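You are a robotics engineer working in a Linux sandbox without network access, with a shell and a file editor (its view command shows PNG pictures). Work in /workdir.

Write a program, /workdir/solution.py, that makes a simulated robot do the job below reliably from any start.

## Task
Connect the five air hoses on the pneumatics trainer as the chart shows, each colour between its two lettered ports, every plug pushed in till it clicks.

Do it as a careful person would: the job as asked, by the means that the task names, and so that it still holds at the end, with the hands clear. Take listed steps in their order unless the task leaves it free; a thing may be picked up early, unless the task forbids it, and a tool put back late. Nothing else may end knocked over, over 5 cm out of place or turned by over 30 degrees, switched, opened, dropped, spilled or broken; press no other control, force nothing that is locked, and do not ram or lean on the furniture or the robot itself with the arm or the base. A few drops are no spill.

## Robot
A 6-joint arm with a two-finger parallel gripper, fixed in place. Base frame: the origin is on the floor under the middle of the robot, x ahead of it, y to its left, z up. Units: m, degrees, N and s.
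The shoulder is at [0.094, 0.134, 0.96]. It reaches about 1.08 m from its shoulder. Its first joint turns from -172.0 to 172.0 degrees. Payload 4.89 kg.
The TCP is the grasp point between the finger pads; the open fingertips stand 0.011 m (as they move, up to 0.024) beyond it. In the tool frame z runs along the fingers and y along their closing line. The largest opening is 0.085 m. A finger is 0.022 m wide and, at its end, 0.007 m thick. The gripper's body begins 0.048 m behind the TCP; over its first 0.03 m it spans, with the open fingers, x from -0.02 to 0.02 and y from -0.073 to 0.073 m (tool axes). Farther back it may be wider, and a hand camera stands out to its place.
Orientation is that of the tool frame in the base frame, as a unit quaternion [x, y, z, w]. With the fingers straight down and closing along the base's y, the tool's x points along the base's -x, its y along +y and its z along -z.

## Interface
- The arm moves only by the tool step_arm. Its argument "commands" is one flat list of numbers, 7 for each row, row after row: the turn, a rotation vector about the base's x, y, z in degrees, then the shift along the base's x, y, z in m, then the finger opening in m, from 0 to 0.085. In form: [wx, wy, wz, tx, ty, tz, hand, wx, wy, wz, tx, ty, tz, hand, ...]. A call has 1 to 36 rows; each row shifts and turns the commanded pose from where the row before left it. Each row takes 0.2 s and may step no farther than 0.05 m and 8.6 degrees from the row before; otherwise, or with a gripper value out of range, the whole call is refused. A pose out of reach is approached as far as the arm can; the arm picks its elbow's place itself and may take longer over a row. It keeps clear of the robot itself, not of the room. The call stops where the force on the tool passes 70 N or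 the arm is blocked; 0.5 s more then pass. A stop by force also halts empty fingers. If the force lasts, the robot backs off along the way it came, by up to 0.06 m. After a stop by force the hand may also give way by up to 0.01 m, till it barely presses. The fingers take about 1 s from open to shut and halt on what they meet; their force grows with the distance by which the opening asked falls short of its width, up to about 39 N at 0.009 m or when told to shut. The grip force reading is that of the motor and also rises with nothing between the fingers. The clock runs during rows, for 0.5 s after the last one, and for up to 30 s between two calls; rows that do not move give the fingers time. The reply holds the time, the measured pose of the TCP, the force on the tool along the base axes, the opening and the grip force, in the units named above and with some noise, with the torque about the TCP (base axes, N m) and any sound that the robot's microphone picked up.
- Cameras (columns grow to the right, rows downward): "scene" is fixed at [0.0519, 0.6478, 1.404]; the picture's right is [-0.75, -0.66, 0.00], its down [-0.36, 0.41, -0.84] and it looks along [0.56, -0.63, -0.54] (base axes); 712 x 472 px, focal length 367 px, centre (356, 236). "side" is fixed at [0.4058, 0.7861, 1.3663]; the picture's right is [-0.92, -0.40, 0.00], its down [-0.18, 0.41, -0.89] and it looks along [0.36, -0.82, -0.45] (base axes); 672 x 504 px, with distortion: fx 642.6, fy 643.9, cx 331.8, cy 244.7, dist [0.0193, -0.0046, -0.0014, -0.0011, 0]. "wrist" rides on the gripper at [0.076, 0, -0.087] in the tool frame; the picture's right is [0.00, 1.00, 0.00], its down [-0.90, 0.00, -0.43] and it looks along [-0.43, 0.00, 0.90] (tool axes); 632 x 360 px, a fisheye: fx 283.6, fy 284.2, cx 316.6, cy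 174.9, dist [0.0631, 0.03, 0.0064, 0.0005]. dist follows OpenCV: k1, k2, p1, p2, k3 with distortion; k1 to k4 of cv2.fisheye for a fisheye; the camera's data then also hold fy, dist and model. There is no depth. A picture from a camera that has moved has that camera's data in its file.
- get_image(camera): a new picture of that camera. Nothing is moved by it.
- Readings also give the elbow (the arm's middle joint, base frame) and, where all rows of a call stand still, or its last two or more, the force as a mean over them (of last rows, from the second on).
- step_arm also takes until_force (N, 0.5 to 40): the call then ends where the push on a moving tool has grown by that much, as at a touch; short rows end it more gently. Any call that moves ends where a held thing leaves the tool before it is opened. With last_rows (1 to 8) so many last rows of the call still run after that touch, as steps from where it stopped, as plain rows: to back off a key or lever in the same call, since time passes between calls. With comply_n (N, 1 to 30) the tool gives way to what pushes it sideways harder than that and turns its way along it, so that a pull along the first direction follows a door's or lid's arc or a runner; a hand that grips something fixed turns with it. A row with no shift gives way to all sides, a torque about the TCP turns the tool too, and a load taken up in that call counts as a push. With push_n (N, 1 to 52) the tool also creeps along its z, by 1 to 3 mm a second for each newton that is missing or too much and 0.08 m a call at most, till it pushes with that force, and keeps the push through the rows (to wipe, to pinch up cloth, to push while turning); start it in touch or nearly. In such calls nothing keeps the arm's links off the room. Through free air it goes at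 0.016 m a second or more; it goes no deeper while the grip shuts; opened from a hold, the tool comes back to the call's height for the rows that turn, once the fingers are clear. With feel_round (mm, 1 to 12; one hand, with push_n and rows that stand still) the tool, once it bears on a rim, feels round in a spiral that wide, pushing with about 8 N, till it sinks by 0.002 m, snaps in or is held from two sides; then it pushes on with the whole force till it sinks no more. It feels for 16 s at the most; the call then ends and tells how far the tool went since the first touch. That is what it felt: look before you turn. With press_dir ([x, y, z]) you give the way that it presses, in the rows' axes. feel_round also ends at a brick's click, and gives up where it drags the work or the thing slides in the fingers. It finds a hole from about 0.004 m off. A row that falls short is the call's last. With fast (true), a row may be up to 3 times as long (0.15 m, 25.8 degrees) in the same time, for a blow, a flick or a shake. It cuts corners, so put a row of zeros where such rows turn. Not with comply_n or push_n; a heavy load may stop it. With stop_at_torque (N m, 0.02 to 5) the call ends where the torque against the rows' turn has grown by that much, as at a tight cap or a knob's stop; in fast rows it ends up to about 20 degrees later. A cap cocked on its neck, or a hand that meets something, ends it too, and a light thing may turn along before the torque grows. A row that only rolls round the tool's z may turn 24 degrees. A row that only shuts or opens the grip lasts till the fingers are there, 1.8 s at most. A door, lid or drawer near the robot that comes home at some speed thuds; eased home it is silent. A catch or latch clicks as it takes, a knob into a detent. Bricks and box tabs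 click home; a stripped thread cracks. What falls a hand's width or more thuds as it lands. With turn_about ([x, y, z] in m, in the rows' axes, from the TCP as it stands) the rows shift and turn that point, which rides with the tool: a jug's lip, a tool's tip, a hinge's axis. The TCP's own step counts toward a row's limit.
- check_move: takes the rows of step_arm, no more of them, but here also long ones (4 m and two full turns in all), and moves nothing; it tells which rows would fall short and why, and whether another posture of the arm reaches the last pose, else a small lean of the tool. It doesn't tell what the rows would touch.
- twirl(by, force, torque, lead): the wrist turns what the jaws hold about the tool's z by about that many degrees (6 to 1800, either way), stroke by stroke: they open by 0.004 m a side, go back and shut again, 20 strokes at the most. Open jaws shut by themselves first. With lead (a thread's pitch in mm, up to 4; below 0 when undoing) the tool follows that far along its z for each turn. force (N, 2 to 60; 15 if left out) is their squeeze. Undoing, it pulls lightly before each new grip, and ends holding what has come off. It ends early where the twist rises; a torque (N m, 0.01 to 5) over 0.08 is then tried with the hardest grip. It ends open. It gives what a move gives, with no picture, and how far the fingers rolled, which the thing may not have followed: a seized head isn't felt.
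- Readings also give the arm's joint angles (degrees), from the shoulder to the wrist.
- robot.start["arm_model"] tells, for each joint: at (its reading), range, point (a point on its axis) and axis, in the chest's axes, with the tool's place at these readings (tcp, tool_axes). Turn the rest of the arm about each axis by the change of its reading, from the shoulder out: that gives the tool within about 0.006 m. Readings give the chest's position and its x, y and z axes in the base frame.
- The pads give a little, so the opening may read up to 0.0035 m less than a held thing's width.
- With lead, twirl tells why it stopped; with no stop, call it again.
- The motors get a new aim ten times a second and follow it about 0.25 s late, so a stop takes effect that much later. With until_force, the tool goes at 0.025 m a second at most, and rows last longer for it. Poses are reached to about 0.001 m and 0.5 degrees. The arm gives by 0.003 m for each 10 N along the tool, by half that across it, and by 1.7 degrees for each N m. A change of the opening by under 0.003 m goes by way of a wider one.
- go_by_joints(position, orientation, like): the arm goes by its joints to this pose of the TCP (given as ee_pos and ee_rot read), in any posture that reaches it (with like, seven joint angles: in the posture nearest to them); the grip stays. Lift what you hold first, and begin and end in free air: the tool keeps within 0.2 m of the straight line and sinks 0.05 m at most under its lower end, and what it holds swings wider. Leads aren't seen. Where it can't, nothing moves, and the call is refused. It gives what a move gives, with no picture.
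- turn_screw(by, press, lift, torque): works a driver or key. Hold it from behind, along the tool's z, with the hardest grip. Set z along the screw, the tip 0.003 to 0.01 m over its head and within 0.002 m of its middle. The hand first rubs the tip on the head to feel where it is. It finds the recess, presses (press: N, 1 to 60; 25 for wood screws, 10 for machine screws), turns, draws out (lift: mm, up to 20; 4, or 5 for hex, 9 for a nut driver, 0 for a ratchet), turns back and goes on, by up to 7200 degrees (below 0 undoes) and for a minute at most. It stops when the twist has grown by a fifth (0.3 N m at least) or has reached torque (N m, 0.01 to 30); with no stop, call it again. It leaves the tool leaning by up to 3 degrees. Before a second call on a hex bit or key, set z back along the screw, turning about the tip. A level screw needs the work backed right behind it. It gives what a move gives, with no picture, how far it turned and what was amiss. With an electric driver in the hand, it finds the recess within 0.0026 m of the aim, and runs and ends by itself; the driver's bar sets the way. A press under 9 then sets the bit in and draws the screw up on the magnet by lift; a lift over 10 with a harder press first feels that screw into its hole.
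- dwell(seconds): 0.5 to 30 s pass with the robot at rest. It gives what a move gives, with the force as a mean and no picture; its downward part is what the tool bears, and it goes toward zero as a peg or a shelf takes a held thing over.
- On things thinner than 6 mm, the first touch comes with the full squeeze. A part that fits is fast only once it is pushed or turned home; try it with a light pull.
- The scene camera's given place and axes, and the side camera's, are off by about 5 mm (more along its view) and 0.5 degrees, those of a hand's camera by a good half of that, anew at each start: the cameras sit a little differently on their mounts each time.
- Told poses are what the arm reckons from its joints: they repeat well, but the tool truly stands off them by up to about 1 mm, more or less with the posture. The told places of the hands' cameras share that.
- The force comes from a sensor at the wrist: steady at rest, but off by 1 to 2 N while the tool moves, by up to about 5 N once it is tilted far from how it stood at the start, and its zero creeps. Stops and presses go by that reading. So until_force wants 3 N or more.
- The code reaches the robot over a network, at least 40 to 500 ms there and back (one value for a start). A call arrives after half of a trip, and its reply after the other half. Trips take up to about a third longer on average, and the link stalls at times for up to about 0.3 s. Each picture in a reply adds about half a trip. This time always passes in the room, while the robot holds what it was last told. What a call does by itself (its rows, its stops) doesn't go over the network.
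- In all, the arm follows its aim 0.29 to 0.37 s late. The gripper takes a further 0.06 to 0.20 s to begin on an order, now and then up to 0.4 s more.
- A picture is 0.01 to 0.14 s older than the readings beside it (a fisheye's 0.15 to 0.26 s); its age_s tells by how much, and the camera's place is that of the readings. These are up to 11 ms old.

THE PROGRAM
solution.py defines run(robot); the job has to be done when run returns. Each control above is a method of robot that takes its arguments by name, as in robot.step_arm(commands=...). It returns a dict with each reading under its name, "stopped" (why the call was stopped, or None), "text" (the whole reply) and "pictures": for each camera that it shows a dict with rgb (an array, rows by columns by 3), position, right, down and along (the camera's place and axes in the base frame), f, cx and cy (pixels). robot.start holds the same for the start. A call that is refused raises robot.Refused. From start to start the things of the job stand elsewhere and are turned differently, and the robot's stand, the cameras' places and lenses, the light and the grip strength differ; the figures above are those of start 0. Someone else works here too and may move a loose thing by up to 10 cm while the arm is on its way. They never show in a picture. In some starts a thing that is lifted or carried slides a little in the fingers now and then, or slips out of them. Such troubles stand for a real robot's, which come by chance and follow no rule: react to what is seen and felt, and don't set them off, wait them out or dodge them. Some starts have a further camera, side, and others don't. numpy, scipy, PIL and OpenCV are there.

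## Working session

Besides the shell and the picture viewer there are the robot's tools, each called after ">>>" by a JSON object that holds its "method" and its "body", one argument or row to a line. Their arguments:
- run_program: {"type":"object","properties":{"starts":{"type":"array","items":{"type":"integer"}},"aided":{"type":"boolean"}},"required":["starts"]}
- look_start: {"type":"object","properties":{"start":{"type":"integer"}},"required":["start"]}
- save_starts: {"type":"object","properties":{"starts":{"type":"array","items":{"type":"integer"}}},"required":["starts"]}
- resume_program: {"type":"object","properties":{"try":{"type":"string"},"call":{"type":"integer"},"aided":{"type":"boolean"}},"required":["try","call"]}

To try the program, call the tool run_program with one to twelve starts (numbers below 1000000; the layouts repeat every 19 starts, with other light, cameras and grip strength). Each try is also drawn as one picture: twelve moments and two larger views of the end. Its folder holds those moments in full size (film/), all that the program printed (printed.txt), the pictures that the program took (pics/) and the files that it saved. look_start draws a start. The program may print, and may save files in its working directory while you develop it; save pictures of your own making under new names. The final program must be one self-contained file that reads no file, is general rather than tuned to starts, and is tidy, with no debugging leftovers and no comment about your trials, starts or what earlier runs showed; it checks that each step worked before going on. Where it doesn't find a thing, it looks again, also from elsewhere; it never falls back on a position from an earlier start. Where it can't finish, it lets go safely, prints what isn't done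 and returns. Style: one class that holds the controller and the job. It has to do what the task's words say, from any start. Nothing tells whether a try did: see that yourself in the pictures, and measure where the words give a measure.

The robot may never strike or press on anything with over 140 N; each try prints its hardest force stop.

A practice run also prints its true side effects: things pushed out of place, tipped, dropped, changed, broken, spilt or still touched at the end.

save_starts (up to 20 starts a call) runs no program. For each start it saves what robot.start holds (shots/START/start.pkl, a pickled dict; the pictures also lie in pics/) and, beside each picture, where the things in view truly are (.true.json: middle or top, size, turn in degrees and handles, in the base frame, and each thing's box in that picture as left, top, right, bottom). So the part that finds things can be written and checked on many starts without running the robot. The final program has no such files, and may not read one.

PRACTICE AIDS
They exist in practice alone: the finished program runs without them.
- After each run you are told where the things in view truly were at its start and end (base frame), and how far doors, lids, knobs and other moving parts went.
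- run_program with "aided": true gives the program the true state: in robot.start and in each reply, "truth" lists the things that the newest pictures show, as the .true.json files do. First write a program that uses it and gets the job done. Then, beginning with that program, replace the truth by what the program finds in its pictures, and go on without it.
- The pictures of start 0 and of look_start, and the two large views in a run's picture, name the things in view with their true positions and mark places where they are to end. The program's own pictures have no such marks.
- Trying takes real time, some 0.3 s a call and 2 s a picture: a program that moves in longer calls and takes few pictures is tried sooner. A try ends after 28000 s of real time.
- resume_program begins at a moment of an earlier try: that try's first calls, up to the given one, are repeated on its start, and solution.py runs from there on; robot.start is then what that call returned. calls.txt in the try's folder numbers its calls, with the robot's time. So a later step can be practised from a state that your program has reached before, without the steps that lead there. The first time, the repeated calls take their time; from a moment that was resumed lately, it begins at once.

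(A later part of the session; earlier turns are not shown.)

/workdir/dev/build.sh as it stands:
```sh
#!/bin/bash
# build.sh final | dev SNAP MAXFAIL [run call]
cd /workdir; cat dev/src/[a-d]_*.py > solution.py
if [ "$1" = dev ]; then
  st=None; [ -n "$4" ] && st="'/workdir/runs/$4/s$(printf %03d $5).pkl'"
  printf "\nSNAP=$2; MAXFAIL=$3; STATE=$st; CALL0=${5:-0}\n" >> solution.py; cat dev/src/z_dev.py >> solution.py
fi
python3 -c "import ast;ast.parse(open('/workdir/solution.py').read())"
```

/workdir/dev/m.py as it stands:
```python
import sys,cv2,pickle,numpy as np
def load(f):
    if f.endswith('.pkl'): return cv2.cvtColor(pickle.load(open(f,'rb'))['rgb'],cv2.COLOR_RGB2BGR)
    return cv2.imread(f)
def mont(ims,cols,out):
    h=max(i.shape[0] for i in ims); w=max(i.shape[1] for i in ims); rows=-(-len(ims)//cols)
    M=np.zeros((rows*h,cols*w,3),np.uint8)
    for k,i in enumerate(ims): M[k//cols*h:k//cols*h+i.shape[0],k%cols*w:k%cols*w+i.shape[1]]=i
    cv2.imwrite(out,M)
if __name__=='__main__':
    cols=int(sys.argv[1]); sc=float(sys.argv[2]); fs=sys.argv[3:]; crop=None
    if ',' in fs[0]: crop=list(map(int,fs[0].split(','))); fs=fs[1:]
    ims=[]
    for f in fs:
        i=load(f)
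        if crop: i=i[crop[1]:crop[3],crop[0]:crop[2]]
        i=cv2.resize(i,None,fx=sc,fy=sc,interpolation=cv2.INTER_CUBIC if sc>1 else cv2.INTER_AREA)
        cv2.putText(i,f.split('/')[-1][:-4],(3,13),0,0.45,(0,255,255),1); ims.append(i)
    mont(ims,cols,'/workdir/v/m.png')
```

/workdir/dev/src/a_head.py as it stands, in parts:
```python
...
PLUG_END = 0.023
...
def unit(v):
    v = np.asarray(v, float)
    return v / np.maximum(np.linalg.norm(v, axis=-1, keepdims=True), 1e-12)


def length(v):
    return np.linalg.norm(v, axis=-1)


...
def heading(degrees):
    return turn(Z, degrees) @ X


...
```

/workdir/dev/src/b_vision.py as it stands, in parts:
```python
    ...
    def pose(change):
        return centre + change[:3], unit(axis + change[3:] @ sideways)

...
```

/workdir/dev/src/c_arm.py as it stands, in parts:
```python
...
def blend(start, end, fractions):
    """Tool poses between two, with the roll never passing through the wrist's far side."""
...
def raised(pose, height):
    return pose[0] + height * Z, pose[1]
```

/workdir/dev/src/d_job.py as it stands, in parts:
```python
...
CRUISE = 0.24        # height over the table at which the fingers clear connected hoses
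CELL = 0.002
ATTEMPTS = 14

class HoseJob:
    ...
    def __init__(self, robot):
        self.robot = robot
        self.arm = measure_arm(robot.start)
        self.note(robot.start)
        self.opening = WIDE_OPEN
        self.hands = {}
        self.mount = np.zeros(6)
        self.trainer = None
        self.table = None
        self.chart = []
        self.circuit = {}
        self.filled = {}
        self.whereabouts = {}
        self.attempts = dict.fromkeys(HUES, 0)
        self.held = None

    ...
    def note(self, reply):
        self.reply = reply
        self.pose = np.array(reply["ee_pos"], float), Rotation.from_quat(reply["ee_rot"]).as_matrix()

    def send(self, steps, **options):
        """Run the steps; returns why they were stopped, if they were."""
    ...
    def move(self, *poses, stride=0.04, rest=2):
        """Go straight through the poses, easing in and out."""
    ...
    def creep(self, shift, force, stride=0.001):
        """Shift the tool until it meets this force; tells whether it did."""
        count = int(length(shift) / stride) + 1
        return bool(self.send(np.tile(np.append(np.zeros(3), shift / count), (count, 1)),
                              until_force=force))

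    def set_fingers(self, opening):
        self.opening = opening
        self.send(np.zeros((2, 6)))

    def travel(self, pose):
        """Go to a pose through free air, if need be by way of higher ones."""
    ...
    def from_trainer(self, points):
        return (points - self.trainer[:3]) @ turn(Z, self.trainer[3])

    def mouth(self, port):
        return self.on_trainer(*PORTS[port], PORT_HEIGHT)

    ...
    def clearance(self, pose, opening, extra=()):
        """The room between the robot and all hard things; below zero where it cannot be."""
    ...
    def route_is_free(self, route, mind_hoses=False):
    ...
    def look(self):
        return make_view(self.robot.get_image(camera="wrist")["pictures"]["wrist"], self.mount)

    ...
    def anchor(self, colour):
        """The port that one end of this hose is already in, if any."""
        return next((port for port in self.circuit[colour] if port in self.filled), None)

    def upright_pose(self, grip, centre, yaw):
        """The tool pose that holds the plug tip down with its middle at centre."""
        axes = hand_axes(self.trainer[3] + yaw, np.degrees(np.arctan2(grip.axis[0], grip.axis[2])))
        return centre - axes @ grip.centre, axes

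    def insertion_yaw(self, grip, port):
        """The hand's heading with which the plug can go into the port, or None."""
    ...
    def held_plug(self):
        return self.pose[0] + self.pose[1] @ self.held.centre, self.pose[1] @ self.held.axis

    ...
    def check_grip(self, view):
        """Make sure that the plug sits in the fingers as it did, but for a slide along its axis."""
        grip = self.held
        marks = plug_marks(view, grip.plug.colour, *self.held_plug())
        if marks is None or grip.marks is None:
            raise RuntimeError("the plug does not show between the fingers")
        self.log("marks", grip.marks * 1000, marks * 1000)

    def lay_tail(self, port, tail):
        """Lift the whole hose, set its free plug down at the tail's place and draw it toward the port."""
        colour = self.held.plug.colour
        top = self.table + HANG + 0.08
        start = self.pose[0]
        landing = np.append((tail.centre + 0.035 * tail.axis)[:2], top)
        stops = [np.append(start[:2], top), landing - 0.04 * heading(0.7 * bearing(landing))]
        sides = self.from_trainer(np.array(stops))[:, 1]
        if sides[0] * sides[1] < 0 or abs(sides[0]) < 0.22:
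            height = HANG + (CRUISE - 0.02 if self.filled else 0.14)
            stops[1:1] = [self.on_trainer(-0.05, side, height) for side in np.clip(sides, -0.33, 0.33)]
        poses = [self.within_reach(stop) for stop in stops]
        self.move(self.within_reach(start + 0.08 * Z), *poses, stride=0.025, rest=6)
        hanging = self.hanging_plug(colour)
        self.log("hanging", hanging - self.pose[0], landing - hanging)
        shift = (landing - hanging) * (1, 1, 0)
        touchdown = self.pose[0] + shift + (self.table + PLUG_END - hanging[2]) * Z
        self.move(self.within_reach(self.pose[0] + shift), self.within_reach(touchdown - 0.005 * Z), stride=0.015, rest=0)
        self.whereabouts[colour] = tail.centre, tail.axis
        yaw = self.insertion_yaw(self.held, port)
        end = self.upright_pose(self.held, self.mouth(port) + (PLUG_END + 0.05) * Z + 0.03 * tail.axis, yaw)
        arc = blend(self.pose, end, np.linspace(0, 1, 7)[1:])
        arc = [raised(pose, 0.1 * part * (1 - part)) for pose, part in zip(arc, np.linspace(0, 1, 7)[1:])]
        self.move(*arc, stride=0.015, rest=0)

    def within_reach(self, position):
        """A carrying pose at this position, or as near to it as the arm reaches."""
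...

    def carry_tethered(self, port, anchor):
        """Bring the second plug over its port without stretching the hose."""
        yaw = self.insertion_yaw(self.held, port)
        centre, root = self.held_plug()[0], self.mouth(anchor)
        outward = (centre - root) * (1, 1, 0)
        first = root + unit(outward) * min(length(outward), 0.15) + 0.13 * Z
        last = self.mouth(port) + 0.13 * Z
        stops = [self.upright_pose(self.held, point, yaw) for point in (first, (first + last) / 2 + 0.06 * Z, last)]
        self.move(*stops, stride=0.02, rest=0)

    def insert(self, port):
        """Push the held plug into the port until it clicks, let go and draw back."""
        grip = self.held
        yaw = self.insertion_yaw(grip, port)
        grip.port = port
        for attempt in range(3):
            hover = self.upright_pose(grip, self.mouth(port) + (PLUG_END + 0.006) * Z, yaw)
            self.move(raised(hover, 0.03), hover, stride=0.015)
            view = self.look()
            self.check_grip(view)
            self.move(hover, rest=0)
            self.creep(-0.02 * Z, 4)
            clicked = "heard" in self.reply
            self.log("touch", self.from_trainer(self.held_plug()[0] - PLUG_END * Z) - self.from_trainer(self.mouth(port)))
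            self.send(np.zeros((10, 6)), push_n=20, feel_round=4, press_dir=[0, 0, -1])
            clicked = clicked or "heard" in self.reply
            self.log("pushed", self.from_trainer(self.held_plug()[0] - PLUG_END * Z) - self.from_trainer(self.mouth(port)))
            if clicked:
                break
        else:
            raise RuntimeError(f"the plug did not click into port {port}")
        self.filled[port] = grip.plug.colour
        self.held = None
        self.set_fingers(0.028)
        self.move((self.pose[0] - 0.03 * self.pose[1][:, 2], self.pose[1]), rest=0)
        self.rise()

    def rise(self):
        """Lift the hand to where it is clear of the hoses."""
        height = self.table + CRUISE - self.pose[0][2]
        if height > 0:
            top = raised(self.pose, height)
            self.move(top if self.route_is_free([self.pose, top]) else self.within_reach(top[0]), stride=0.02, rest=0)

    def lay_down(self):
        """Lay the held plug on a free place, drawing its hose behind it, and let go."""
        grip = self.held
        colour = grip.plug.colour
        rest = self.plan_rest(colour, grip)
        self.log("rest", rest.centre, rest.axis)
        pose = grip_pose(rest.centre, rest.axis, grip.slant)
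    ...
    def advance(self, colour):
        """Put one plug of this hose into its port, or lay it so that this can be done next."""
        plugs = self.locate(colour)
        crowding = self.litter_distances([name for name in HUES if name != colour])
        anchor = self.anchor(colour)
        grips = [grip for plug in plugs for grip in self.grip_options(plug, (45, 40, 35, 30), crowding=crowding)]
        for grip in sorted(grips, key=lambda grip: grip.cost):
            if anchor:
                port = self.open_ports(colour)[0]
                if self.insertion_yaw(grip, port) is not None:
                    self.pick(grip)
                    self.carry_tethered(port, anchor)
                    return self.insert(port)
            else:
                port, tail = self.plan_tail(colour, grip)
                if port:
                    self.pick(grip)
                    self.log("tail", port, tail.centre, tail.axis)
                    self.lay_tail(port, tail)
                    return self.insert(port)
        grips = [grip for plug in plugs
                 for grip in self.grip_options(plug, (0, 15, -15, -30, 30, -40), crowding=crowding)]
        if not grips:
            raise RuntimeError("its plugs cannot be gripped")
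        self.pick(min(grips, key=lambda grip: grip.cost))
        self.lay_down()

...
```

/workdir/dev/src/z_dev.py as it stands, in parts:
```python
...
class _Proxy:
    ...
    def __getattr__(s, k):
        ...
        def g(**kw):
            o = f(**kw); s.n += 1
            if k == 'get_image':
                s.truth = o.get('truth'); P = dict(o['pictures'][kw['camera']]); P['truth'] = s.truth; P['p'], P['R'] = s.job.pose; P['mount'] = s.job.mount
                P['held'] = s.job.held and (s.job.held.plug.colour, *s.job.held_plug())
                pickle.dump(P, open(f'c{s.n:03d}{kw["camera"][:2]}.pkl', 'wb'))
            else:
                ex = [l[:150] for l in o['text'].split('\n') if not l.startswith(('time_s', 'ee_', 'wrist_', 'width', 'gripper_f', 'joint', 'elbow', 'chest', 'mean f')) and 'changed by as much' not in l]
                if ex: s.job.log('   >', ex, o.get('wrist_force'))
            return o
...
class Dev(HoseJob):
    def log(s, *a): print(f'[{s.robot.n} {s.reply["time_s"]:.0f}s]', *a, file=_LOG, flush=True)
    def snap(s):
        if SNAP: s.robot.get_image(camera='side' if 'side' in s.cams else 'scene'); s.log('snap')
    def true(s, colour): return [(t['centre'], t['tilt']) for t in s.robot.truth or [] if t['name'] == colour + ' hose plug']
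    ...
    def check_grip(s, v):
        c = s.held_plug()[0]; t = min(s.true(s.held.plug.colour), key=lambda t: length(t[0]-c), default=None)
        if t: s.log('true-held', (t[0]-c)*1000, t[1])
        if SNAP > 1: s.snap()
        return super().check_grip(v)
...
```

```bash
cd /workdir && python3 - <<'E'
p='dev/src/d_job.py'; s=open(p).read()
old=s[s.index("    def insert(self, port):"):s.index("    def rise(self):")]
new='''    def insert(self, port):
        """Push the held plug into the port until it clicks, let go and draw back."""
        grip = self.held
        yaw = self.insertion_yaw(grip, port)
        grip.port = port

        def over_port(height):
            return self.upright_pose(grip, self.mouth(port) + (PLUG_END + height) * Z, yaw)

        for search_width in (4, 5, 7):
            self.move(over_port(0.03), over_port(0.006), stride=0.015)
            self.check_grip(self.look())
            self.move(over_port(0.003), rest=0)
            if self.push_home(port, search_width):
                break
            self.move(raised(self.pose, 0.015), stride=0.004, rest=0)
        else:
            raise RuntimeError(f"the plug did not click into port {port}")
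        self.filled[port] = grip.plug.colour
        self.held = None
        self.set_fingers(0.028)
        self.move((self.pose[0] - 0.03 * self.pose[1][:, 2], self.pose[1]), rest=0)
        self.rise()

    def push_home(self, port, search_width):
        """Press the plug down, feeling for the hole if need be; tells whether it is home and holds."""
        def depth():
            return self.mouth(port)[2] + PLUG_END - self.held_plug()[0][2]

        self.sounds = []
        self.creep(-0.012 * Z, 5, stride=0.0007)
        self.log("touch", depth())
        search = {"feel_round": search_width} if depth() < 0.003 else {}
        self.send(np.zeros((10, 6)), push_n=18, press_dir=[0, 0, -1], **search)
        home, pushed = self.pose, depth()
        self.log("pushed", self.from_trainer(self.held_plug()[0] - PLUG_END * Z) - self.from_trainer(self.mouth(port)), self.reply["wrist_force"])
        if pushed < (0.007 if self.sounds else 0.0095):
            return False
        self.move(raised(home, 0.0015))
        pull = self.reply["mean force"][2]
        self.log("pull", pull, depth())
        self.move(raised(home, -0.0003))
        return bool(self.sounds)

'''
s=s.replace(old,new)
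s=s.replace('''        self.reply = reply
''','''        self.reply = reply
        if "snap" in str(reply.get("heard")):
            self.sounds.append(reply["heard"])
''')
s=s.replace('''        self.note(robot.start)
''','''        self.sounds = []
        self.note(robot.start)
''')
s=s.replace('''        self.log("marks", grip.marks * 1000, marks * 1000)
''','''        self.log("marks", (marks - grip.marks).round(4) * 1000)
        grip.centre = grip.centre + np.median(marks - grip.marks) * grip.axis
''')
open(p,'w').write(s)
p='dev/src/z_dev.py'; s=open(p).read()
s=s.replace("(t[0]-c)*1000","(t[0]-c).round(4)*1000").replace("; s.log('snap')","")
open(p,'w').write(s)
E
dev/build.sh dev 1 2 007_start9 45
```

```text
(no output)
```

>>> {"method": "resume_program", "body": {
  "try": "007_start9",
  "call": 45,
  "aided": true
}}

```text
start 9: the program crashed; ended at 465 s after 173 calls; force stops 0; side effects: air yellow hose is still touched; picture: runs/010_start9/film.png
truly, at the start (base frame, m): red air hose middle [0.736, -0.233, 0.853]; red hose plug middle [0.639, -0.214, 0.856], turned -176.0 degrees; red hose plug middle [0.64, -0.254, 0.856], turned 158.0 degrees; yellow air hose middle [0.745, 0.379, 0.853]; yellow hose plug middle [0.648, 0.4, 0.856], turned 179.0 degrees; yellow hose plug middle [0.648, 0.36, 0.856], turned 175.0 degrees; blue air hose middle [0.817, -0.345, 0.853]; blue hose plug middle [0.733, -0.295, 0.856], turned 161.0 degrees; blue hose plug middle [0.72, -0.333, 0.856], turned -178.0 degrees; green air hose middle [0.798, 0.458, 0.853]; green hose plug middle [0.703, 0.48, 0.856], turned 168.0 degrees; green hose plug middle [0.702, 0.44, 0.856], turned 166.0 degrees; orange air hose middle [0.78,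 0.305, 0.853]; orange hose plug middle [0.684, 0.325, 0.856], turned -179.0 degrees; orange hose plug middle [0.684, 0.286, 0.856], turned 174.0 degrees; pneumatics trainer middle [0.68, 0.032, 0.879], turned -94.0 degrees
truly, at the end (base frame, m): red air hose middle [0.736, -0.233, 0.853]; red hose plug middle [0.639, -0.214, 0.856], turned 90.0 degrees; red hose plug middle [0.64, -0.254, 0.856], turned 158.0 degrees; yellow air hose middle [0.639, 0.194, 0.923]; yellow hose plug middle [0.644, 0.154, 0.921], turned -4.0 degrees; yellow hose plug middle [0.679, 0.174, 0.878], turned 46.0 degrees; blue air hose middle [0.683, 0.044, 0.948]; blue hose plug middle [0.747, 0.137, 0.921], turned -4.0 degrees; blue hose plug middle [0.631, -0.021, 0.922], turned 163.0 degrees; green air hose middle [0.657, 0.023, 0.941]; green hose plug middle [0.739, 0.033, 0.923], turned -116.0 degrees; green hose plug middle [0.628, -0.068, 0.922], turned -4.0 degrees; orange air hose middle [0.781, 0.305, 0.853]; orange hose plug middle [0.685, 0.325, 0.856], turned 174.0 degrees; orange hose plug middle [0.684, 0.286, 0.856], turned 174.0 degrees; pneumatics trainer middle [0.68, 0.032, 0.879], turned -94.0 degrees
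yellow hose: the plug did not click into port G
Traceback (most recent call last):
  File "solution.py", line 1188, in run
    self.advance(colour)
    ~~~~~~~~~~~~^^^^^^^^
  File "solution.py", line 1232, in advance
    try: super().advance(colour)
         ~~~~~~~~~~~~~~~^^^^^^^^
  File "solution.py", line 1155, in advance
    return self.insert(port)
           ~~~~~~~~~~~^^^^^^
  File "solution.py", line 1250, in insert
    super().insert(port); s.log('inserted', port); s.snap()
    ~~~~~~~~~~~~~~^^^^^^
  File "solution.py", line 1091, in insert
    raise RuntimeError(f"the plug did not click into port {port}")
RuntimeError: the plug did not click into port G

During handling of the above exception, another exception occurred:

Traceback (most recent call last):
  File "solution.py", line 1254, in run
    try: j.run()
         ~~~~~^^
  File "solution.py", line 1191, in run
    self.recover()
    ~~~~~~~~~~~~^^
  File "solution.py", line 1173, in recover
    self.lay_down()
    ~~~~~~~~~~~~~^^
  File "solution.py", line 1133, in lay_down
    self.travel(run_up if self.clearance(run_up, self.opening) > 0.005 else raised(pose, 0.035))
    ~~~~~~~~~~~^^^^^^^^^^^^^^^^^^^^^^^^^^^^^^^^^^^^^^^^^^^^^^^^^^^^^^^^^^^^^^^^^^^^^^^^^^^^^^^^^
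  File "solution.py", line 639, in travel
    return self.move(*route)
           ~~~~~~~~~^^^^^^^^
  File "solution.py", line 611, in move
    stopped = self.send(np.vstack([pose_steps(track), np.zeros((rest, 6))]))
  File "solution.py", line 596, in send
    raise RuntimeError("it slipped out of the fingers")
RuntimeError: it slipped out of the fingers
```

```bash
cd /workdir && cat $(ls -d runs/*|tail -1)/log.txt | tail -n +8 | cut -c1-170
```

```text
[67 130s] true-held [-0.4  0.1  1.3] 1
[67 130s] marks [-0.8 -0.8 -1.1]
[69 136s] touch 0.00416092994519468
[70 136s]    > ['heard: snap'] [1.7, 2.7, 17.0]
[70 139s] pushed [ 0.0002 -0.0002 -0.0106] [1.7, 2.7, 17.0]
[71 141s] pull 12.89 0.010544868513624017
[75 149s] inserted J
[76 149s] === advance green J real 88
[80 156s] plug [ 0.6136 -0.2306  0.8598] [-0.4166 -0.879  -0.2321] 1.05 local [-0.049 -0.266  0.009] ([0.614, -0.23, 0.86], 76)
[80 156s] pick [ 0.6136 -0.2306  0.8598] slant 45 roll 0 0.03 pinch 0.0
[88 170s] held [-0.0033 -0.      0.024 ] [0.7027 0.     0.7115] 0.0149 24.0
[91 182s] true-held [-0.9 -0.3  0.8] 1
[91 182s] marks [-0.4 -0.1 -0.8]
[93 188s] touch 0.00458410288303035
[94 188s]    > ['heard: snap'] [1.6, 1.6, 19.2]
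[94 190s] pushed [ 0.0003  0.0004 -0.0107] [1.6, 1.6, 19.2]
[95 193s] pull 15.96 0.010705335435916563
[99 201s] inserted C
[100 201s] === advance blue JC real 167
[104 208s] plug [ 0.7323 -0.2959  0.8568] [-0.9466  0.3224  0.    ] 1.09 local [ 0.074 -0.323  0.006] ([0.733, -0.295, 0.856], 90)
[104 208s] plug [ 0.7194 -0.3338  0.8568] [-0.9466  0.3223 -0.    ] 1.09 local [ 0.064 -0.362  0.006] ([0.72, -0.333, 0.856], 90)
[104 208s] pick [ 0.7323 -0.2959  0.8568] slant 30 roll 0 0.03 pinch 0.0
[113 224s] held [-0.0014  0.      0.0236] [0.8657 0.     0.5005] 0.0149 23.7
[113 224s] tail B [0.7027 0.3675 0.8568] [-0.1925  0.9813 -0.    ]
[116 239s] hanging [ 0.0713 -0.0135 -0.2909] [-0.0361  0.0285  0.2911]
[120 252s] true-held [-1.7  0.1  0.1] 1
[120 252s] marks [-0.2 -0.5 -0.7]
[122 257s] touch 0.003269759419654017
[123 257s]    > ['heard: snap'] [2.7, 2.1, 17.7]
[123 260s] pushed [ 0.0005  0.0001 -0.0103] [2.7, 2.1, 17.7]
[124 262s] pull 14.3 0.010220963338256284
[128 271s] inserted B
[129 271s] === advance blue JCB real 259
[133 277s] plug [0.732  0.3458 0.8635] [-0.3772  0.8878 -0.2637] 1.08 local [0.03  0.317 0.013] ([0.733, 0.346, 0.862], 75)
[133 277s] pick [0.732  0.3458 0.8635] slant 45 roll 0 0.03 pinch 0.0
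[141 291s] held [-0.0035 -0.      0.0242] [0.7061 0.     0.7081] 0.0149 24.2
[144 303s] true-held [1.3 0.1 0.2] 1
[144 303s] marks [-0.2 -0.3 -0.4]
[146 309s] touch 0.003869171918700398
[147 309s]    > ['heard: snap'] [0.7, 2.9, 16.4]
[147 311s] pushed [-0.0006 -0.0002 -0.0101] [0.7, 2.9, 16.4]
[148 314s] pull 14.63 0.010130466783003667
[152 322s] inserted H
[153 322s] === advance yellow JCBH real 332
[161 334s] plug [0.6486 0.3999 0.8568] [-0.9988  0.0499 -0.    ] 1.09 local [-0.057  0.366  0.006] ([0.648, 0.4, 0.856], 90)
[161 334s] plug [0.6493 0.3591 0.8568] [-0.9909  0.1348  0.    ] 1.09 local [-0.053  0.325  0.006] ([0.649, 0.36, 0.856], 90)
[161 334s] pick [0.6486 0.3999 0.8568] slant 45 roll 0 0.03 pinch 0.0
[170 350s] held [-0.0032 -0.      0.0237] [0.7081 0.     0.7061] 0.0149 24.2
[170 350s] tail F [0.6802 0.3862 0.8568] [ 0.1548  0.988  -0.    ]
[172 357s] hanging [ 0.1007  0.0155 -0.2902] [-0.0637 -0.      0.2905]
[176 369s] true-held [-0.1  0.6  0.7] 1
[176 369s] marks [-0.3 -0.4 -0.6]
[178 375s] touch 0.0036067984509929873
[179 375s]    > ['heard: snap'] [2.1, 1.3, 18.0]
[179 378s] pushed [-0.      0.0001 -0.0101] [2.1, 1.3, 18.0]
[180 380s] pull 13.63 0.010066586688340373
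[184 388s] inserted F
[185 388s] === advance yellow JCBHF real 410
[189 395s] plug [0.6616 0.343  0.8608] [-0.2259  0.9535 -0.1996] 1.09 local [-0.04   0.31   0.011] ([0.662, 0.343, 0.86], 78)
[189 395s] pick [0.6616 0.343  0.8608] slant 45 roll 0 0.03 pinch 0.0
[197 409s] held [-0.0032 -0.      0.0243] [ 0.7056 -0.      0.7086] 0.0127 23.8
[200 421s] true-held [0.5 0.2 0.2] 0
[200 421s] marks [-0.   0.1  0.2]
[202 427s] touch 0.003810093789085145
[203 429s] pushed [-0.0004  0.0001 -0.0076] [-1.4, 2.5, 17.5]
[206 435s] true-held [-0.2  0.4  0.6] 1
[206 435s] marks [-0.2 -0.1 -0.1]
[208 441s] touch 0.003966393286068626
[209 444s] pushed [-0.     -0.0001 -0.0079] [-1.9, 3.0, 17.3]
[212 449s] true-held [0.7 0.1 0.8] 2
[212 449s] marks [-0.1 -0.8 -0. ]
[214 455s] touch 0.004058589738100915
[215 458s] pushed [-0.0002 -0.0002 -0.0084] [-0.4, 2.8, 17.6]
[216 460s] !!! FAIL the plug did not click into port G
[217 460s] rest [0.7193 0.3794 0.8568] [0.3177 0.9482 0.    ]
[218 460s]    > ['stopped in row 17: the held thing left the tool; the commanded pose is now the measured one'] [1.6, 0.7, -0.8]
```

```bash
cd /workdir && R=runs/010_start9; python3 dev/m.py 3 1.5 180,130,480,370 $R/c100si.pkl $R/c153si.pkl $R/c217si.pkl; cp v/m.png v/a.png;  python3 dev/m.py 2 1 $R/c200wr.pkl $R/c144wr.pkl; python3 - <<'E'
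import cv2,numpy as np
a=cv2.imread('/workdir/v/a.png');b=cv2.imread('/workdir/v/m.png');w=max(a.shape[1],b.shape[1])
cv2.imwrite('/workdir/v/m.png',np.vstack([np.pad(i,((0,0),(0,w-i.shape[1]),(0,0))) for i in (a,b)]))
E
cat > dev/stack.py <<'E'
import cv2,numpy as np
a=cv2.imread('/workdir/v/a.png');b=cv2.imread('/workdir/v/m.png');w=max(a.shape[1],b.shape[1])
cv2.imwrite('/workdir/v/m.png',np.vstack([np.pad(i,((0,0),(0,w-i.shape[1]),(0,0))) for i in (a,b)]))
E
```

```text
(no output)
```

View /workdir/v/m.png

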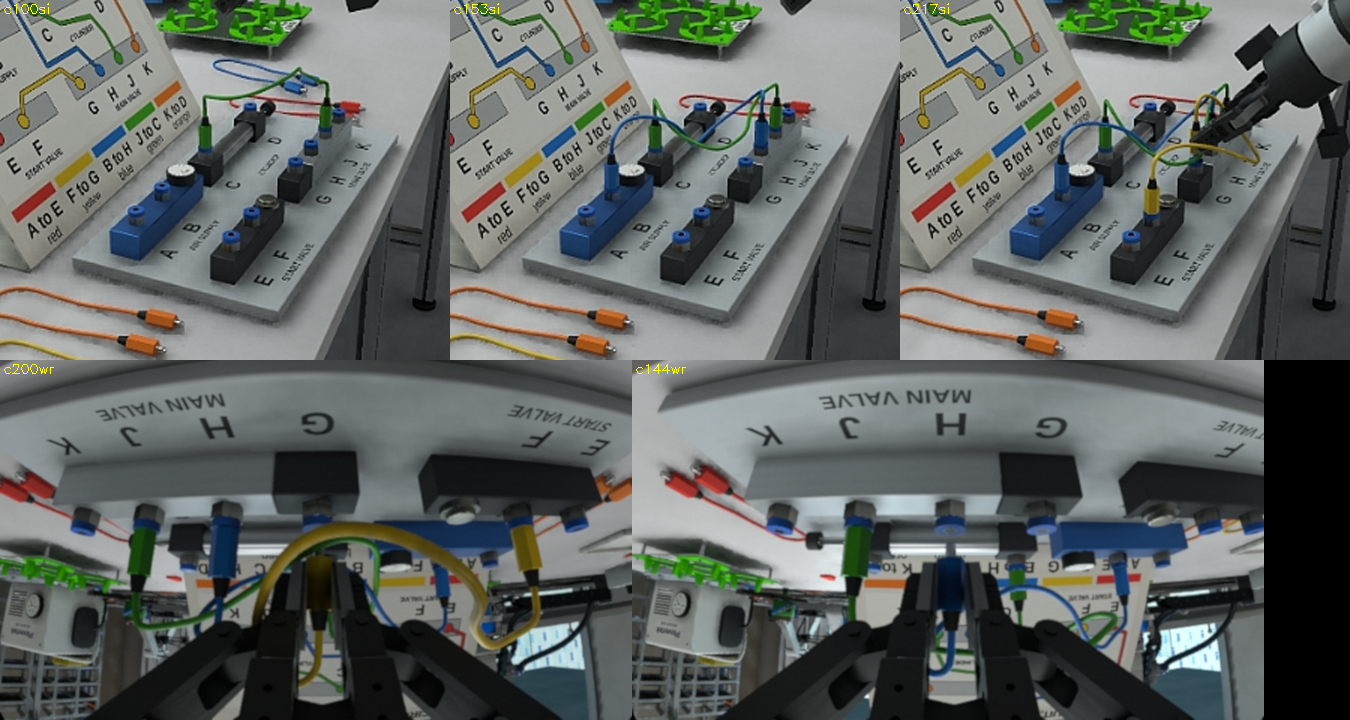

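```bash
cd /workdir && R=runs/010_start9; python3 dev/m.py 3 4 320,170,430,270 $R/c129si.pkl $R/c185si.pkl $R/c217si.pkl; cp v/m.png v/a.png;  python3 dev/m.py 3 3 246,120,386,220 $R/c200wr.pkl $R/c206wr.pkl $R/c212wr.pkl; python3 dev/stack.py; cp v/m.png v/a.png; python3 dev/m.py 2 1 $R/c187wr.pkl $R/c176wr.pkl;  python3 dev/stack.py
```

```text
(no output)
```

View /workdir/v/m.png

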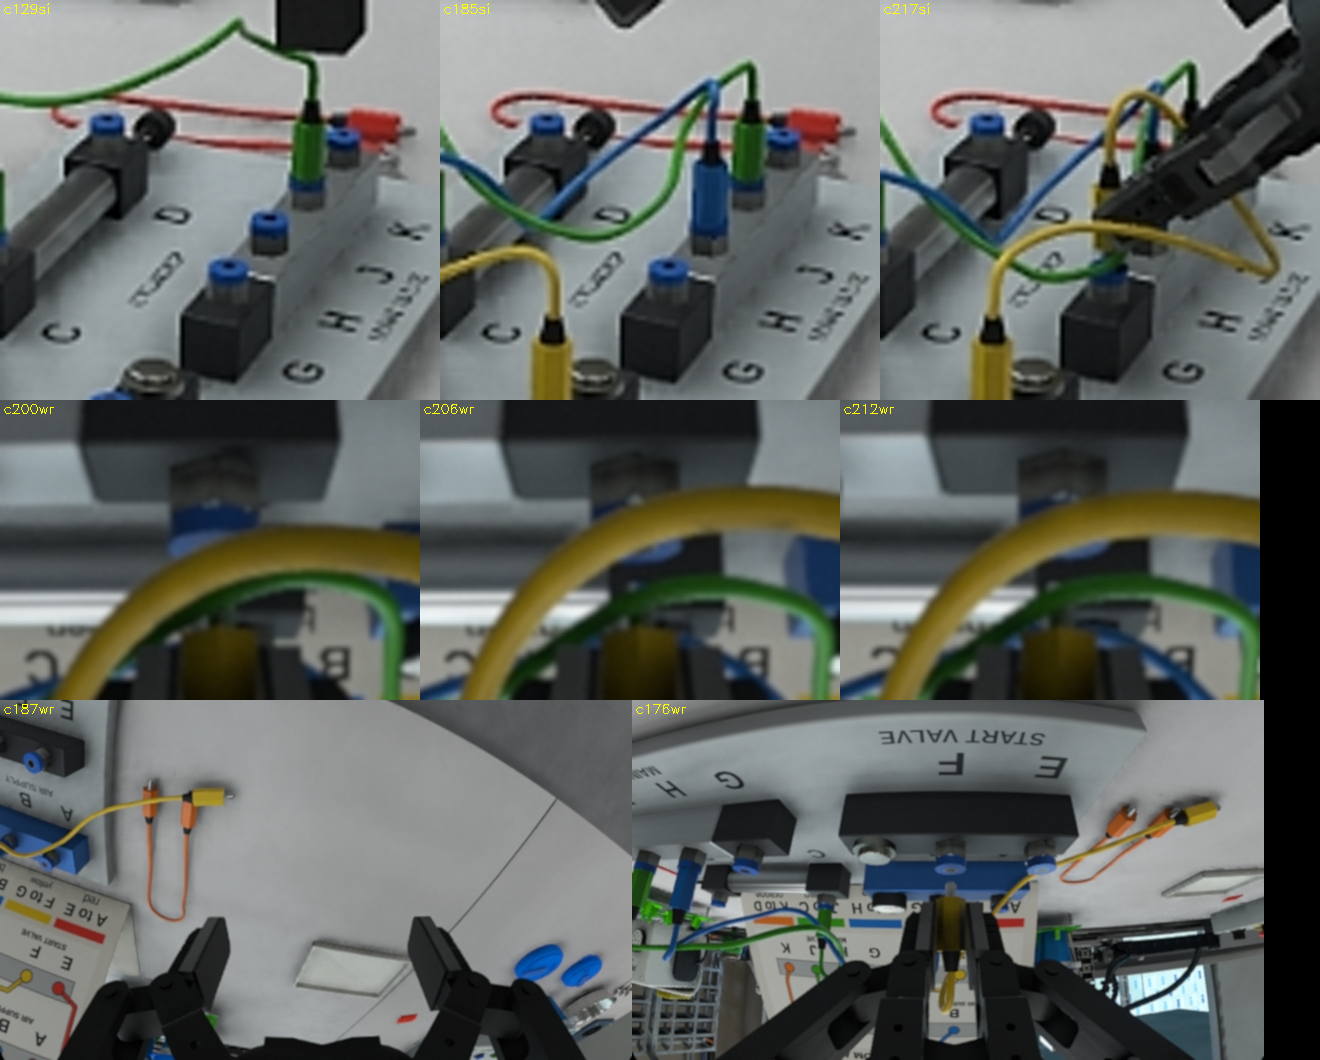

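```bash
cd /workdir && python3 - <<'E'
p='dev/src/d_job.py'; s=open(p).read()
old=s[s.index("    def carry_tethered(self"):s.index("    def rise(self):")]
new='''    def over_port(self, port, height, approach=0, distance=0.0):
        """The tool pose with the held plug's tip this high over a port, and this far short of it."""
        yaw = self.insertion_yaw(self.held, port)
        if yaw is None:
            raise RuntimeError(f"the hand does not fit at port {port}")
        short = distance * heading(self.trainer[3] + yaw + approach)
        return self.upright_pose(self.held, self.mouth(port) + (PLUG_END + height) * Z - short, yaw)

    def carry_tethered(self, pose):
        """Swing the held plug to a pose over the top of its seated mate, keeping the hose slack."""
        root = self.mouth(self.anchor(self.held.plug.colour))
        ends = [(stop[0] + stop[1] @ self.held.centre - root) * (1, 1, 0) for stop in (self.pose, pose)]
        ends = [unit(end) * min(length(end), 0.15) + 0.13 * Z for end in ends]
        top = (ends[0] + ends[1]) / 2 + 0.2 * length(ends[1] - ends[0]) * Z
        stops = []
        for point, (_, axes) in zip((ends[0], top, ends[1]), blend(self.pose, pose, (0.6, 0.9, 1.0))):
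            stop = root + point - axes @ self.held.centre, axes
            stops.append(stop if self.clearance(stop, 0.0) > 0.005 else self.within_reach(stop[0]))
        self.move(*stops, pose, stride=0.02)

    def insert(self, port):
        """Push the held plug into the port until it clicks, let go and draw back.

        The plug comes in low and level, so that it brushes slack hose aside
        rather than pinning it to the port.
        """
        self.held.port = port
        for approach, distance, beyond, search_width in APPROACHES:
            if self.clearance(self.over_port(port, SKIM, approach, distance), 0.0) < 0.002:
                distance = 0.0
            self.move(self.over_port(port, 0.06, approach, distance), stride=0.02)
            self.check_grip(self.look())
            self.move(self.over_port(port, SKIM + 0.004, approach, distance), stride=0.015, rest=0)
            stations = (0.02, -beyond, 0.0) if beyond else (0.02, 0.0)
            if not any(self.creep(self.over_port(port, SKIM, approach, min(distance, station))[0] - self.pose[0], 5, 0.004)
                       for station in stations):
                self.check_grip(self.look())
                self.move(self.over_port(port, SKIM), rest=0)
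                if self.push_home(port, search_width):
                    break
            self.creep(0.06 * Z, 7, 0.004)
        else:
            raise RuntimeError(f"the plug did not click into port {port}")
        self.filled[port] = self.held.plug.colour
        self.held = None
        self.set_fingers(0.026)
        self.withdraw()

    def push_home(self, port, search_width):
        """Press the plug down, feeling for the hole if need be; tells whether it is home and holds."""
        def depth():
            return self.mouth(port)[2] + PLUG_END - self.held_plug()[0][2]

        unloaded, clicks = self.reply["wrist_force"][2], self.clicks
        self.creep(-0.012 * Z, 5, stride=0.0007)
        touch = depth()
        search = {"feel_round": search_width} if depth() < 0.003 else {}
        self.send(np.zeros((10, 6)), push_n=18, press_dir=[0, 0, -1], **search)
        pushed = depth()
        self.log("touch", round(touch, 4), "pushed", self.from_trainer(self.held_plug()[0] - PLUG_END * Z) - self.from_trainer(self.mouth(port)), self.reply["wrist_force"])
        for _ in range(6):
            pull = unloaded - self.reply["wrist_force"][2]
            if pull > TEST_PULL or depth() < pushed - 0.002:
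                break
            self.send([[0, 0, 0, 0, 0, (TEST_PULL + 1.5 - pull) / STIFFNESS], [0] * 6])
        self.log("pull", round(pull, 1), round(depth(), 4))
        if depth() < max(pushed - 0.002, 0.006 if self.clicks > clicks else 0.009):
            return False
        self.send([[0, 0, 0, 0, 0, -TEST_PULL / STIFFNESS]])
        return True

    def withdraw(self):
        """Draw the open fingers lengthwise out of the hoses."""
        caught = self.creep(-0.1 * self.pose[1][:, 2], 4, 0.005)
        self.log("withdraw", caught)
        self.rise()

'''
s=s.replace(old,new)
s=s.replace('''        if "snap" in str(reply.get("heard")):
            self.sounds.append(reply["heard"])
''','''        self.clicks += any(sound in str(reply.get("heard")) for sound in ("snap", "click"))
''').replace("        self.sounds = []\n","        self.clicks = 0\n")
s=s.replace("self.carry_tethered(port, anchor)","self.carry_tethered(self.over_port(port, 0.06, *APPROACHES[0][:2]))")
s=s.replace('''        yaw = self.insertion_yaw(self.held, port)
        end = self.upright_pose(self.held, self.mouth(port) + (PLUG_END + 0.05) * Z + 0.03 * tail.axis, yaw)
''','''        end = self.over_port(port, 0.05, 0, 0.02)
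        end = end[0] + 0.03 * tail.axis, end[1]
''')
s=s.replace('''        self.travel(run_up if self.clearance(run_up, self.opening) > 0.005 else raised(pose, 0.035))
''','''        run_up = run_up if self.clearance(run_up, self.opening) > 0.005 else raised(pose, 0.035)
        if self.anchor(colour) and not self.route_is_free([self.pose, run_up], mind_hoses=True):
            self.carry_tethered(run_up)
        else:
            self.travel(run_up)
''')
s=s.replace('''CELL = 0.002
''','''SKIM = 0.002         # height over a port at which a plug's tip comes in
TEST_PULL = 2.5      # N
STIFFNESS = 3200     # N/m with which the arm pushes down
# Ways to come to a port: from which side, from how far, how far past it, and the search's width in mm.
APPROACHES = ((0, 0.055, 0.0, 4), (50, 0.04, 0.03, 5), (180, 0.025, 0.04, 6), (-50, 0.04, 0.03, 7))
CELL = 0.002
''')
s=s.replace("self.move(self.over_port(port, 0.06, approach, distance), stride=0.02)","self.move(self.over_port(port, 0.04, approach, distance), stride=0.02)").replace("self.over_port(port, 0.06, *APP","self.over_port(port, 0.04, *APP").replace("self.creep(0.06 * Z, 7, 0.004)","self.creep(0.05 * Z, 7, 0.004)")
open(p,'w').write(s)
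p='dev/src/z_dev.py'; s=open(p).read()
s=s.replace("and 'changed by as much' not in l]","and 'changed by as much' not in l and l != 'heard: snap']").replace("l[:150]","l[:70]")
open(p,'w').write(s)
E
dev/build.sh dev 1 2
```

```text
(no output)
```

>>> {"method": "run_program", "body": {
  "starts": [9,2,3],
  "aided": true
}}

```text
start 9: the program ran to its end; ended at 514 s after 254 calls; force stops 0; side effects: air orange hose d is still touched; picture: runs/011_start9/film.png
truly, at the start (base frame, m): red air hose middle [0.736, -0.233, 0.853]; red hose plug middle [0.639, -0.214, 0.856], turned -176.0 degrees; red hose plug middle [0.64, -0.254, 0.856], turned 158.0 degrees; yellow air hose middle [0.745, 0.379, 0.853]; yellow hose plug middle [0.648, 0.4, 0.856], turned 179.0 degrees; yellow hose plug middle [0.648, 0.36, 0.856], turned 175.0 degrees; blue air hose middle [0.817, -0.345, 0.853]; blue hose plug middle [0.733, -0.295, 0.856], turned 161.0 degrees; blue hose plug middle [0.72, -0.333, 0.856], turned -178.0 degrees; green air hose middle [0.798, 0.458, 0.853]; green hose plug middle [0.703, 0.48, 0.856], turned 168.0 degrees; green hose plug middle [0.702, 0.44, 0.856], turned 166.0 degrees; orange air hose middle [0.78, 0.305, 0.853]; orange hose plug middle [0.684, 0.325, 0.856], turned -179.0 degrees; orange hose plug middle [0.684, 0.286, 0.856], turned 174.0 degrees; pneumatics trainer middle [0.68, 0.032, 0.879], turned -94.0 degrees
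truly, at the end (base frame, m): red air hose middle [0.736, -0.233, 0.853]; red hose plug middle [0.639, -0.214, 0.856], turned -176.0 degrees; red hose plug middle [0.64, -0.254, 0.856], turned 114.0 degrees; yellow air hose middle [0.686, 0.169, 0.904]; yellow hose plug middle [0.644, 0.154, 0.921], turned -4.0 degrees; yellow hose plug middle [0.652, 0.29, 0.859], turned 13.0 degrees; blue air hose middle [0.707, 0.045, 0.988]; blue hose plug middle [0.632, -0.02, 0.921], turned -68.0 degrees; blue hose plug middle [0.747, 0.137, 0.921], turned -4.0 degrees; green air hose middle [0.671, 0.023, 0.965]; green hose plug middle [0.741, 0.033, 0.921], turned -174.0 degrees; green hose plug middle [0.628, -0.07, 0.921], turned -4.0 degrees; orange air hose middle [0.781, 0.305, 0.853]; orange hose plug middle [0.684, 0.325, 0.856], turned 149.0 degrees; orange hose plug middle [0.684, 0.285, 0.857], turned 0.0 degrees; pneumatics trainer middle [0.68, 0.032, 0.879], turned -94.0 degrees
yellow hose: the fingers met something beside the plug
yellow hose: the fingers met something beside the plug
Traceback (most recent call last):
  File "solution.py", line 997, in pick
    raise RuntimeError("the fingers met something beside the plug")
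RuntimeError: the fingers met something beside the plug

During handling of the above exception, another exception occurred:

Traceback (most recent call last):
  File "solution.py", line 1266, in advance
    if s.fails > MAXFAIL: raise KeyError('too many failures')
                          ^^^^^^^^^^^^^^^^^^^^^^^^^^^^^^^^^^^
KeyError: 'too many failures'
filled 5 fails 3 real 516

start 2: the program ran to its end; ended at 564 s after 259 calls; force stops 0; side effects: none; picture: runs/011_start2/film.png
truly, at the start (base frame, m): red air hose middle [0.695, -0.309, 0.853]; red hose plug middle [0.596, -0.313, 0.856], turned -159.0 degrees; red hose plug middle [0.607, -0.351, 0.856], turned -168.0 degrees; yellow air hose middle [0.851, 0.326, 0.853]; yellow hose plug middle [0.756, 0.352, 0.856], turned 180.0 degrees; yellow hose plug middle [0.754, 0.312, 0.857], turned 176.0 degrees; blue air hose middle [0.758, -0.416, 0.853]; blue hose plug middle [0.67, -0.374, 0.856], turned 166.0 degrees; blue hose plug middle [0.661, -0.412, 0.856], turned -173.0 degrees; green air hose middle [0.681, 0.304, 0.854]; green hose plug middle [0.592, 0.343, 0.856], turned -148.0 degrees; green hose plug middle [0.584, 0.303, 0.856], turned 119.0 degrees; orange air hose middle [0.709, 0.24, 0.853]; orange hose plug middle [0.611, 0.253, 0.856], turned 176.0 degrees; orange hose plug middle [0.614, 0.214, 0.856], turned 177.0 degrees
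truly, at the end (base frame, m): red air hose middle [0.694, -0.307, 0.853]; red hose plug middle [0.596, -0.313, 0.856], turned -165.0 degrees; red hose plug middle [0.605, -0.346, 0.856], turned 139.0 degrees; yellow air hose middle [0.761, 0.067, 0.937]; yellow hose plug middle [0.664, 0.063, 0.921], turned -4.0 degrees; yellow hose plug middle [0.829, 0.16, 0.862], turned 32.0 degrees; blue air hose middle [0.702, -0.027, 0.995]; blue hose plug middle [0.652, -0.112, 0.921], turned -64.0 degrees; blue hose plug middle [0.768, 0.046, 0.922], turned 22.0 degrees; green air hose middle [0.7, -0.072, 0.973]; green hose plug middle [0.762, -0.059, 0.922], turned -151.0 degrees; green hose plug middle [0.649, -0.162, 0.921], turned -4.0 degrees; orange air hose middle [0.708, 0.24, 0.853]; orange hose plug middle [0.609, 0.253, 0.856], turned 179.0 degrees; orange hose plug middle [0.614, 0.214, 0.856], turned 129.0 degrees; circuit chart middle [0.943, -0.065, 0.983], turned -90.0 degrees
truly, parts that move: lid stopper turns from 0 (shut) to 80 (open) degrees: 0 at the start, 0 to 0 on the way, 0 at the end
yellow hose: its plugs cannot be gripped
yellow hose: its plugs cannot be gripped
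Traceback (most recent call last):
  File "solution.py", line 1197, in advance
    raise RuntimeError("its plugs cannot be gripped")
RuntimeError: its plugs cannot be gripped

During handling of the above exception, another exception occurred:

Traceback (most recent call last):
  File "solution.py", line 1266, in advance
    if s.fails > MAXFAIL: raise KeyError('too many failures')
                          ^^^^^^^^^^^^^^^^^^^^^^^^^^^^^^^^^^^
KeyError: 'too many failures'
filled 5 fails 3 real 566

start 3: the program ran to its end; ended at 1156 s after 541 calls; force stops 0; side effects: air red hose e is still touched; picture: runs/011_start3/film.png
truly, at the start (base frame, m): red air hose middle [0.741, -0.347, 0.853]; red hose plug middle [0.645, -0.324, 0.856], turned -79.0 degrees; red hose plug middle [0.644, -0.364, 0.856], turned 156.0 degrees; yellow air hose middle [0.841, 0.315, 0.853]; yellow hose plug middle [0.748, 0.349, 0.856], turned 174.0 degrees; yellow hose plug middle [0.743, 0.311, 0.856], turned 180.0 degrees; blue air hose middle [0.807, -0.413, 0.853]; blue hose plug middle [0.712, -0.434, 0.856], turned -156.0 degrees; blue hose plug middle [0.728, -0.471, 0.856], turned -134.0 degrees; green air hose middle [0.734, 0.278, 0.853]; green hose plug middle [0.659, 0.341, 0.856], turned 167.0 degrees; green hose plug middle [0.64, 0.306, 0.856], turned 139.0 degrees; orange air hose middle [0.833, 0.233, 0.853]; orange hose plug middle [0.736, 0.219, 0.856], turned 86.0 degrees; orange hose plug middle [0.75, 0.181, 0.856], turned -166.0 degrees; pneumatics trainer middle [0.688, -0.07, 0.879], turned -90.0 degrees
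truly, at the end (base frame, m): red air hose middle [0.697, 0.048, 0.996]; red hose plug middle [0.743, 0.098, 0.922], turned 1.0 degrees; red hose plug middle [0.653, 0.087, 0.982], turned 33.0 degrees; yellow air hose middle [0.667, -0.012, 0.967]; yellow hose plug middle [0.618, -0.057, 0.922], turned -35.0 degrees; yellow hose plug middle [0.634, 0.065, 0.924], turned -29.0 degrees; blue air hose middle [0.691, -0.052, 0.961]; blue hose plug middle [0.736, 0.043, 0.922], turned -22.0 degrees; blue hose plug middle [0.612, -0.106, 0.921], turned 117.0 degrees; green air hose middle [0.665, -0.072, 0.944]; green hose plug middle [0.606, -0.156, 0.921], turned 13.0 degrees; green hose plug middle [0.723, -0.06, 0.921], turned 26.0 degrees; orange air hose middle [0.624, -0.1, 0.972]; orange hose plug middle [0.588, -0.032, 0.879], turned -24.0 degrees; orange hose plug middle [0.599, -0.205, 0.924], turned -6.0 degrees; pneumatics trainer middle [0.663, -0.058, 0.879], turned -97.0 degrees
red hose: the plug did not click into port E
red hose: the plug did not click into port E
Traceback (most recent call last):
  File "solution.py", line 1110, in insert
    raise RuntimeError(f"the plug did not click into port {port}")
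RuntimeError: the plug did not click into port E

During handling of the above exception, another exception occurred:

Traceback (most recent call last):
  File "solution.py", line 1266, in advance
    if s.fails > MAXFAIL: raise KeyError('too many failures')
                          ^^^^^^^^^^^^^^^^^^^^^^^^^^^^^^^^^^^
KeyError: 'too many failures'
filled 9 fails 3 real 1387
```

```bash
cd /workdir; for r in $(ls -d runs/*|tail -3); do echo $r; grep -E "FAIL|inserted|END|>|withdraw True|rest" $r/log.txt | cut -c1-150; done
```

```text
runs/011_start2
[64 133s]    > ['the tool went since the first touch: [-0.0007, 0.0002, -0.0073]', 'stopped in row 10: it sank and bears again, or is held from two si
[69 150s] inserted J
[101 218s] inserted C
[129 282s]    > ['the tool went since the first touch: [-0.0024, 0.0012, -0.0081]', 'stopped in row 10: it sank and bears again, or is held from two s
[134 310s] inserted B
[150 340s] rest [0.7975 0.2649 0.8575] [0.1331 0.9911 0.    ]
[186 419s] inserted H
[200 443s] rest [0.6869 0.4125 0.8575] [-0.835   0.5503  0.    ]
[241 534s] inserted F
[246 542s] !!! FAIL its plugs cannot be gripped
[252 552s] !!! FAIL its plugs cannot be gripped
[258 562s] !!! FAIL its plugs cannot be gripped
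[259 562s] END {'J': 'green', 'C': 'green', 'B': 'blue', 'H': 'blue', 'F': 'yellow'} {'red': 0, 'yellow': 5, 'blue': 3, 'green': 2, 'orange': 0} real 
runs/011_start3
[60 123s] inserted J
[90 186s] inserted C
[118 249s]    > ['the tool went since the first touch: [-0.0006, 0.0, -0.0067]', 'stopped in row 10: it sank and bears again, or is held from two side
[123 265s] inserted B
[153 325s] inserted H
[186 394s] inserted F
[216 457s] inserted G
[251 537s] inserted K
[280 593s] withdraw True
[281 593s]    > ['heard: pop'] [1.2, -0.6, -2.1]
[281 596s] inserted D
[283 596s]    > ['heard: thud'] [0.8, -0.1, 0.1]
[327 693s]    > ['the tool went since the first touch: [-0.0025, 0.0019, -0.0098]', 'stopped in row 10: it sank and bears again, or is held from two s
[333 712s] inserted A
[400 850s] !!! FAIL the plug did not click into port E
[401 850s] rest [0.6117 0.22   0.8571] [-0.7362  0.6768  0.    ]
[469 1002s] !!! FAIL the plug did not click into port E
[470 1002s] rest [0.6115 0.28   0.8571] [-0.5923  0.8057  0.    ]
[540 1156s] !!! FAIL the plug did not click into port E
[541 1156s] END {'J': 'green', 'C': 'green', 'B': 'blue', 'H': 'blue', 'F': 'yellow', 'G': 'yellow', 'K': 'orange', 'D': 'orange', 'A': 'red'} {'red':
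runs/011_start9
[40 67s] rest [0.6539 0.5242 0.8568] [-0.7082  0.7061  0.    ]
[81 157s] inserted J
[113 223s] inserted C
[148 301s] inserted B
[179 360s] inserted H
[219 442s] inserted F
[231 464s] !!! FAIL the fingers met something beside the plug
[242 489s] !!! FAIL the fingers met something beside the plug
[253 513s] !!! FAIL the fingers met something beside the plug
[254 513s] END {'J': 'green', 'C': 'green', 'B': 'blue', 'H': 'blue', 'F': 'yellow'} {'red': 0, 'yellow': 4, 'blue': 2, 'green': 3, 'orange': 0} real 
```

```bash
cd /workdir && R=runs/011_start3; sed -n '/inserted K/,/inserted A/p' $R/log.txt | cut -c1-140 | head -24; ls $R | grep -E "c2[5-9]" | tr '\n' ' '; python3 dev/m.py 2 1 $R/c252s?.pkl $R/c282s?.pkl $(ls $R/c2[67]?wr.pkl | tail -2)
```

```text
[251 537s] inserted K
[252 537s] === advance orange JCBHFGK real 535
[256 545s] plug [ 0.6641 -0.3822  0.8606] [-0.2643 -0.9466 -0.1846] 1.08 local [-0.025 -0.312  0.01 ] ([0.665, -0.382, 0.859], 80)
[256 545s] pick [ 0.6641 -0.3822  0.8606] slant 45 roll 0 0.021 pinch 0.13
[264 560s] held [-0.0035  0.      0.0247] [ 0.7057 -0.      0.7086] 0.0148 33.0
[267 569s] true-held [1.1 0.8 0.1] 0
[267 569s] marks [-0.4 -0.5 -0.5]
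[271 574s] true-held [ 0.2  0.8 -0. ] 0
[271 574s] marks [ 0.  -0.  -0.2]
[274 583s] touch 0.004 pushed [ 0.0005 -0.0004 -0.0102] [-0.3, -1.5, 17.1]
[277 587s] pull 2.7 0.0102
[280 593s] withdraw True
[281 593s]    > ['heard: pop'] [1.2, -0.6, -2.1]
[281 596s] inserted D
[282 596s] === advance red JCBHFGKD real 614
[283 596s]    > ['heard: thud'] [0.8, -0.1, 0.1]
[304 640s] plug [ 0.6442 -0.3239  0.8571] [-0.9996  0.0283  0.    ] 1.09 local [-0.044 -0.254  0.006] ([0.645, -0.324, 0.856], 90)
[304 640s] plug [ 0.6423 -0.3631  0.8571] [-1.      0.0044  0.    ] 1.09 local [-0.046 -0.293  0.006] ([0.643, -0.363, 0.856], 90)
[304 640s] pick [ 0.6442 -0.3239  0.8571] slant 45 roll 0 0.03 pinch 0.0
[313 655s] held [-0.0035 -0.      0.024 ] [0.7112 0.     0.703 ] 0.0148 33.1
[313 655s] tail A [0.6856 0.3222 0.8571] [-0.2622  0.965  -0.    ]
[316 670s] hanging [ 0.0671 -0.0215 -0.2904] [-0.0288  0.0364  0.2906]
[320 683s] true-held [-0.4  0.9  1.3] 1
[320 683s] marks [-1.  -0.8 -1. ]
c252si.pkl c254wr.pkl c256wr.pkl c258wr.pkl c263wr.pkl c267wr.pkl c271wr.pkl c282si.pkl c284wr.pkl c286wr.pkl c288wr.pkl c290wr.pkl c292wr.pkl c294wr.pkl c296wr.pkl c298wr.pkl 
```

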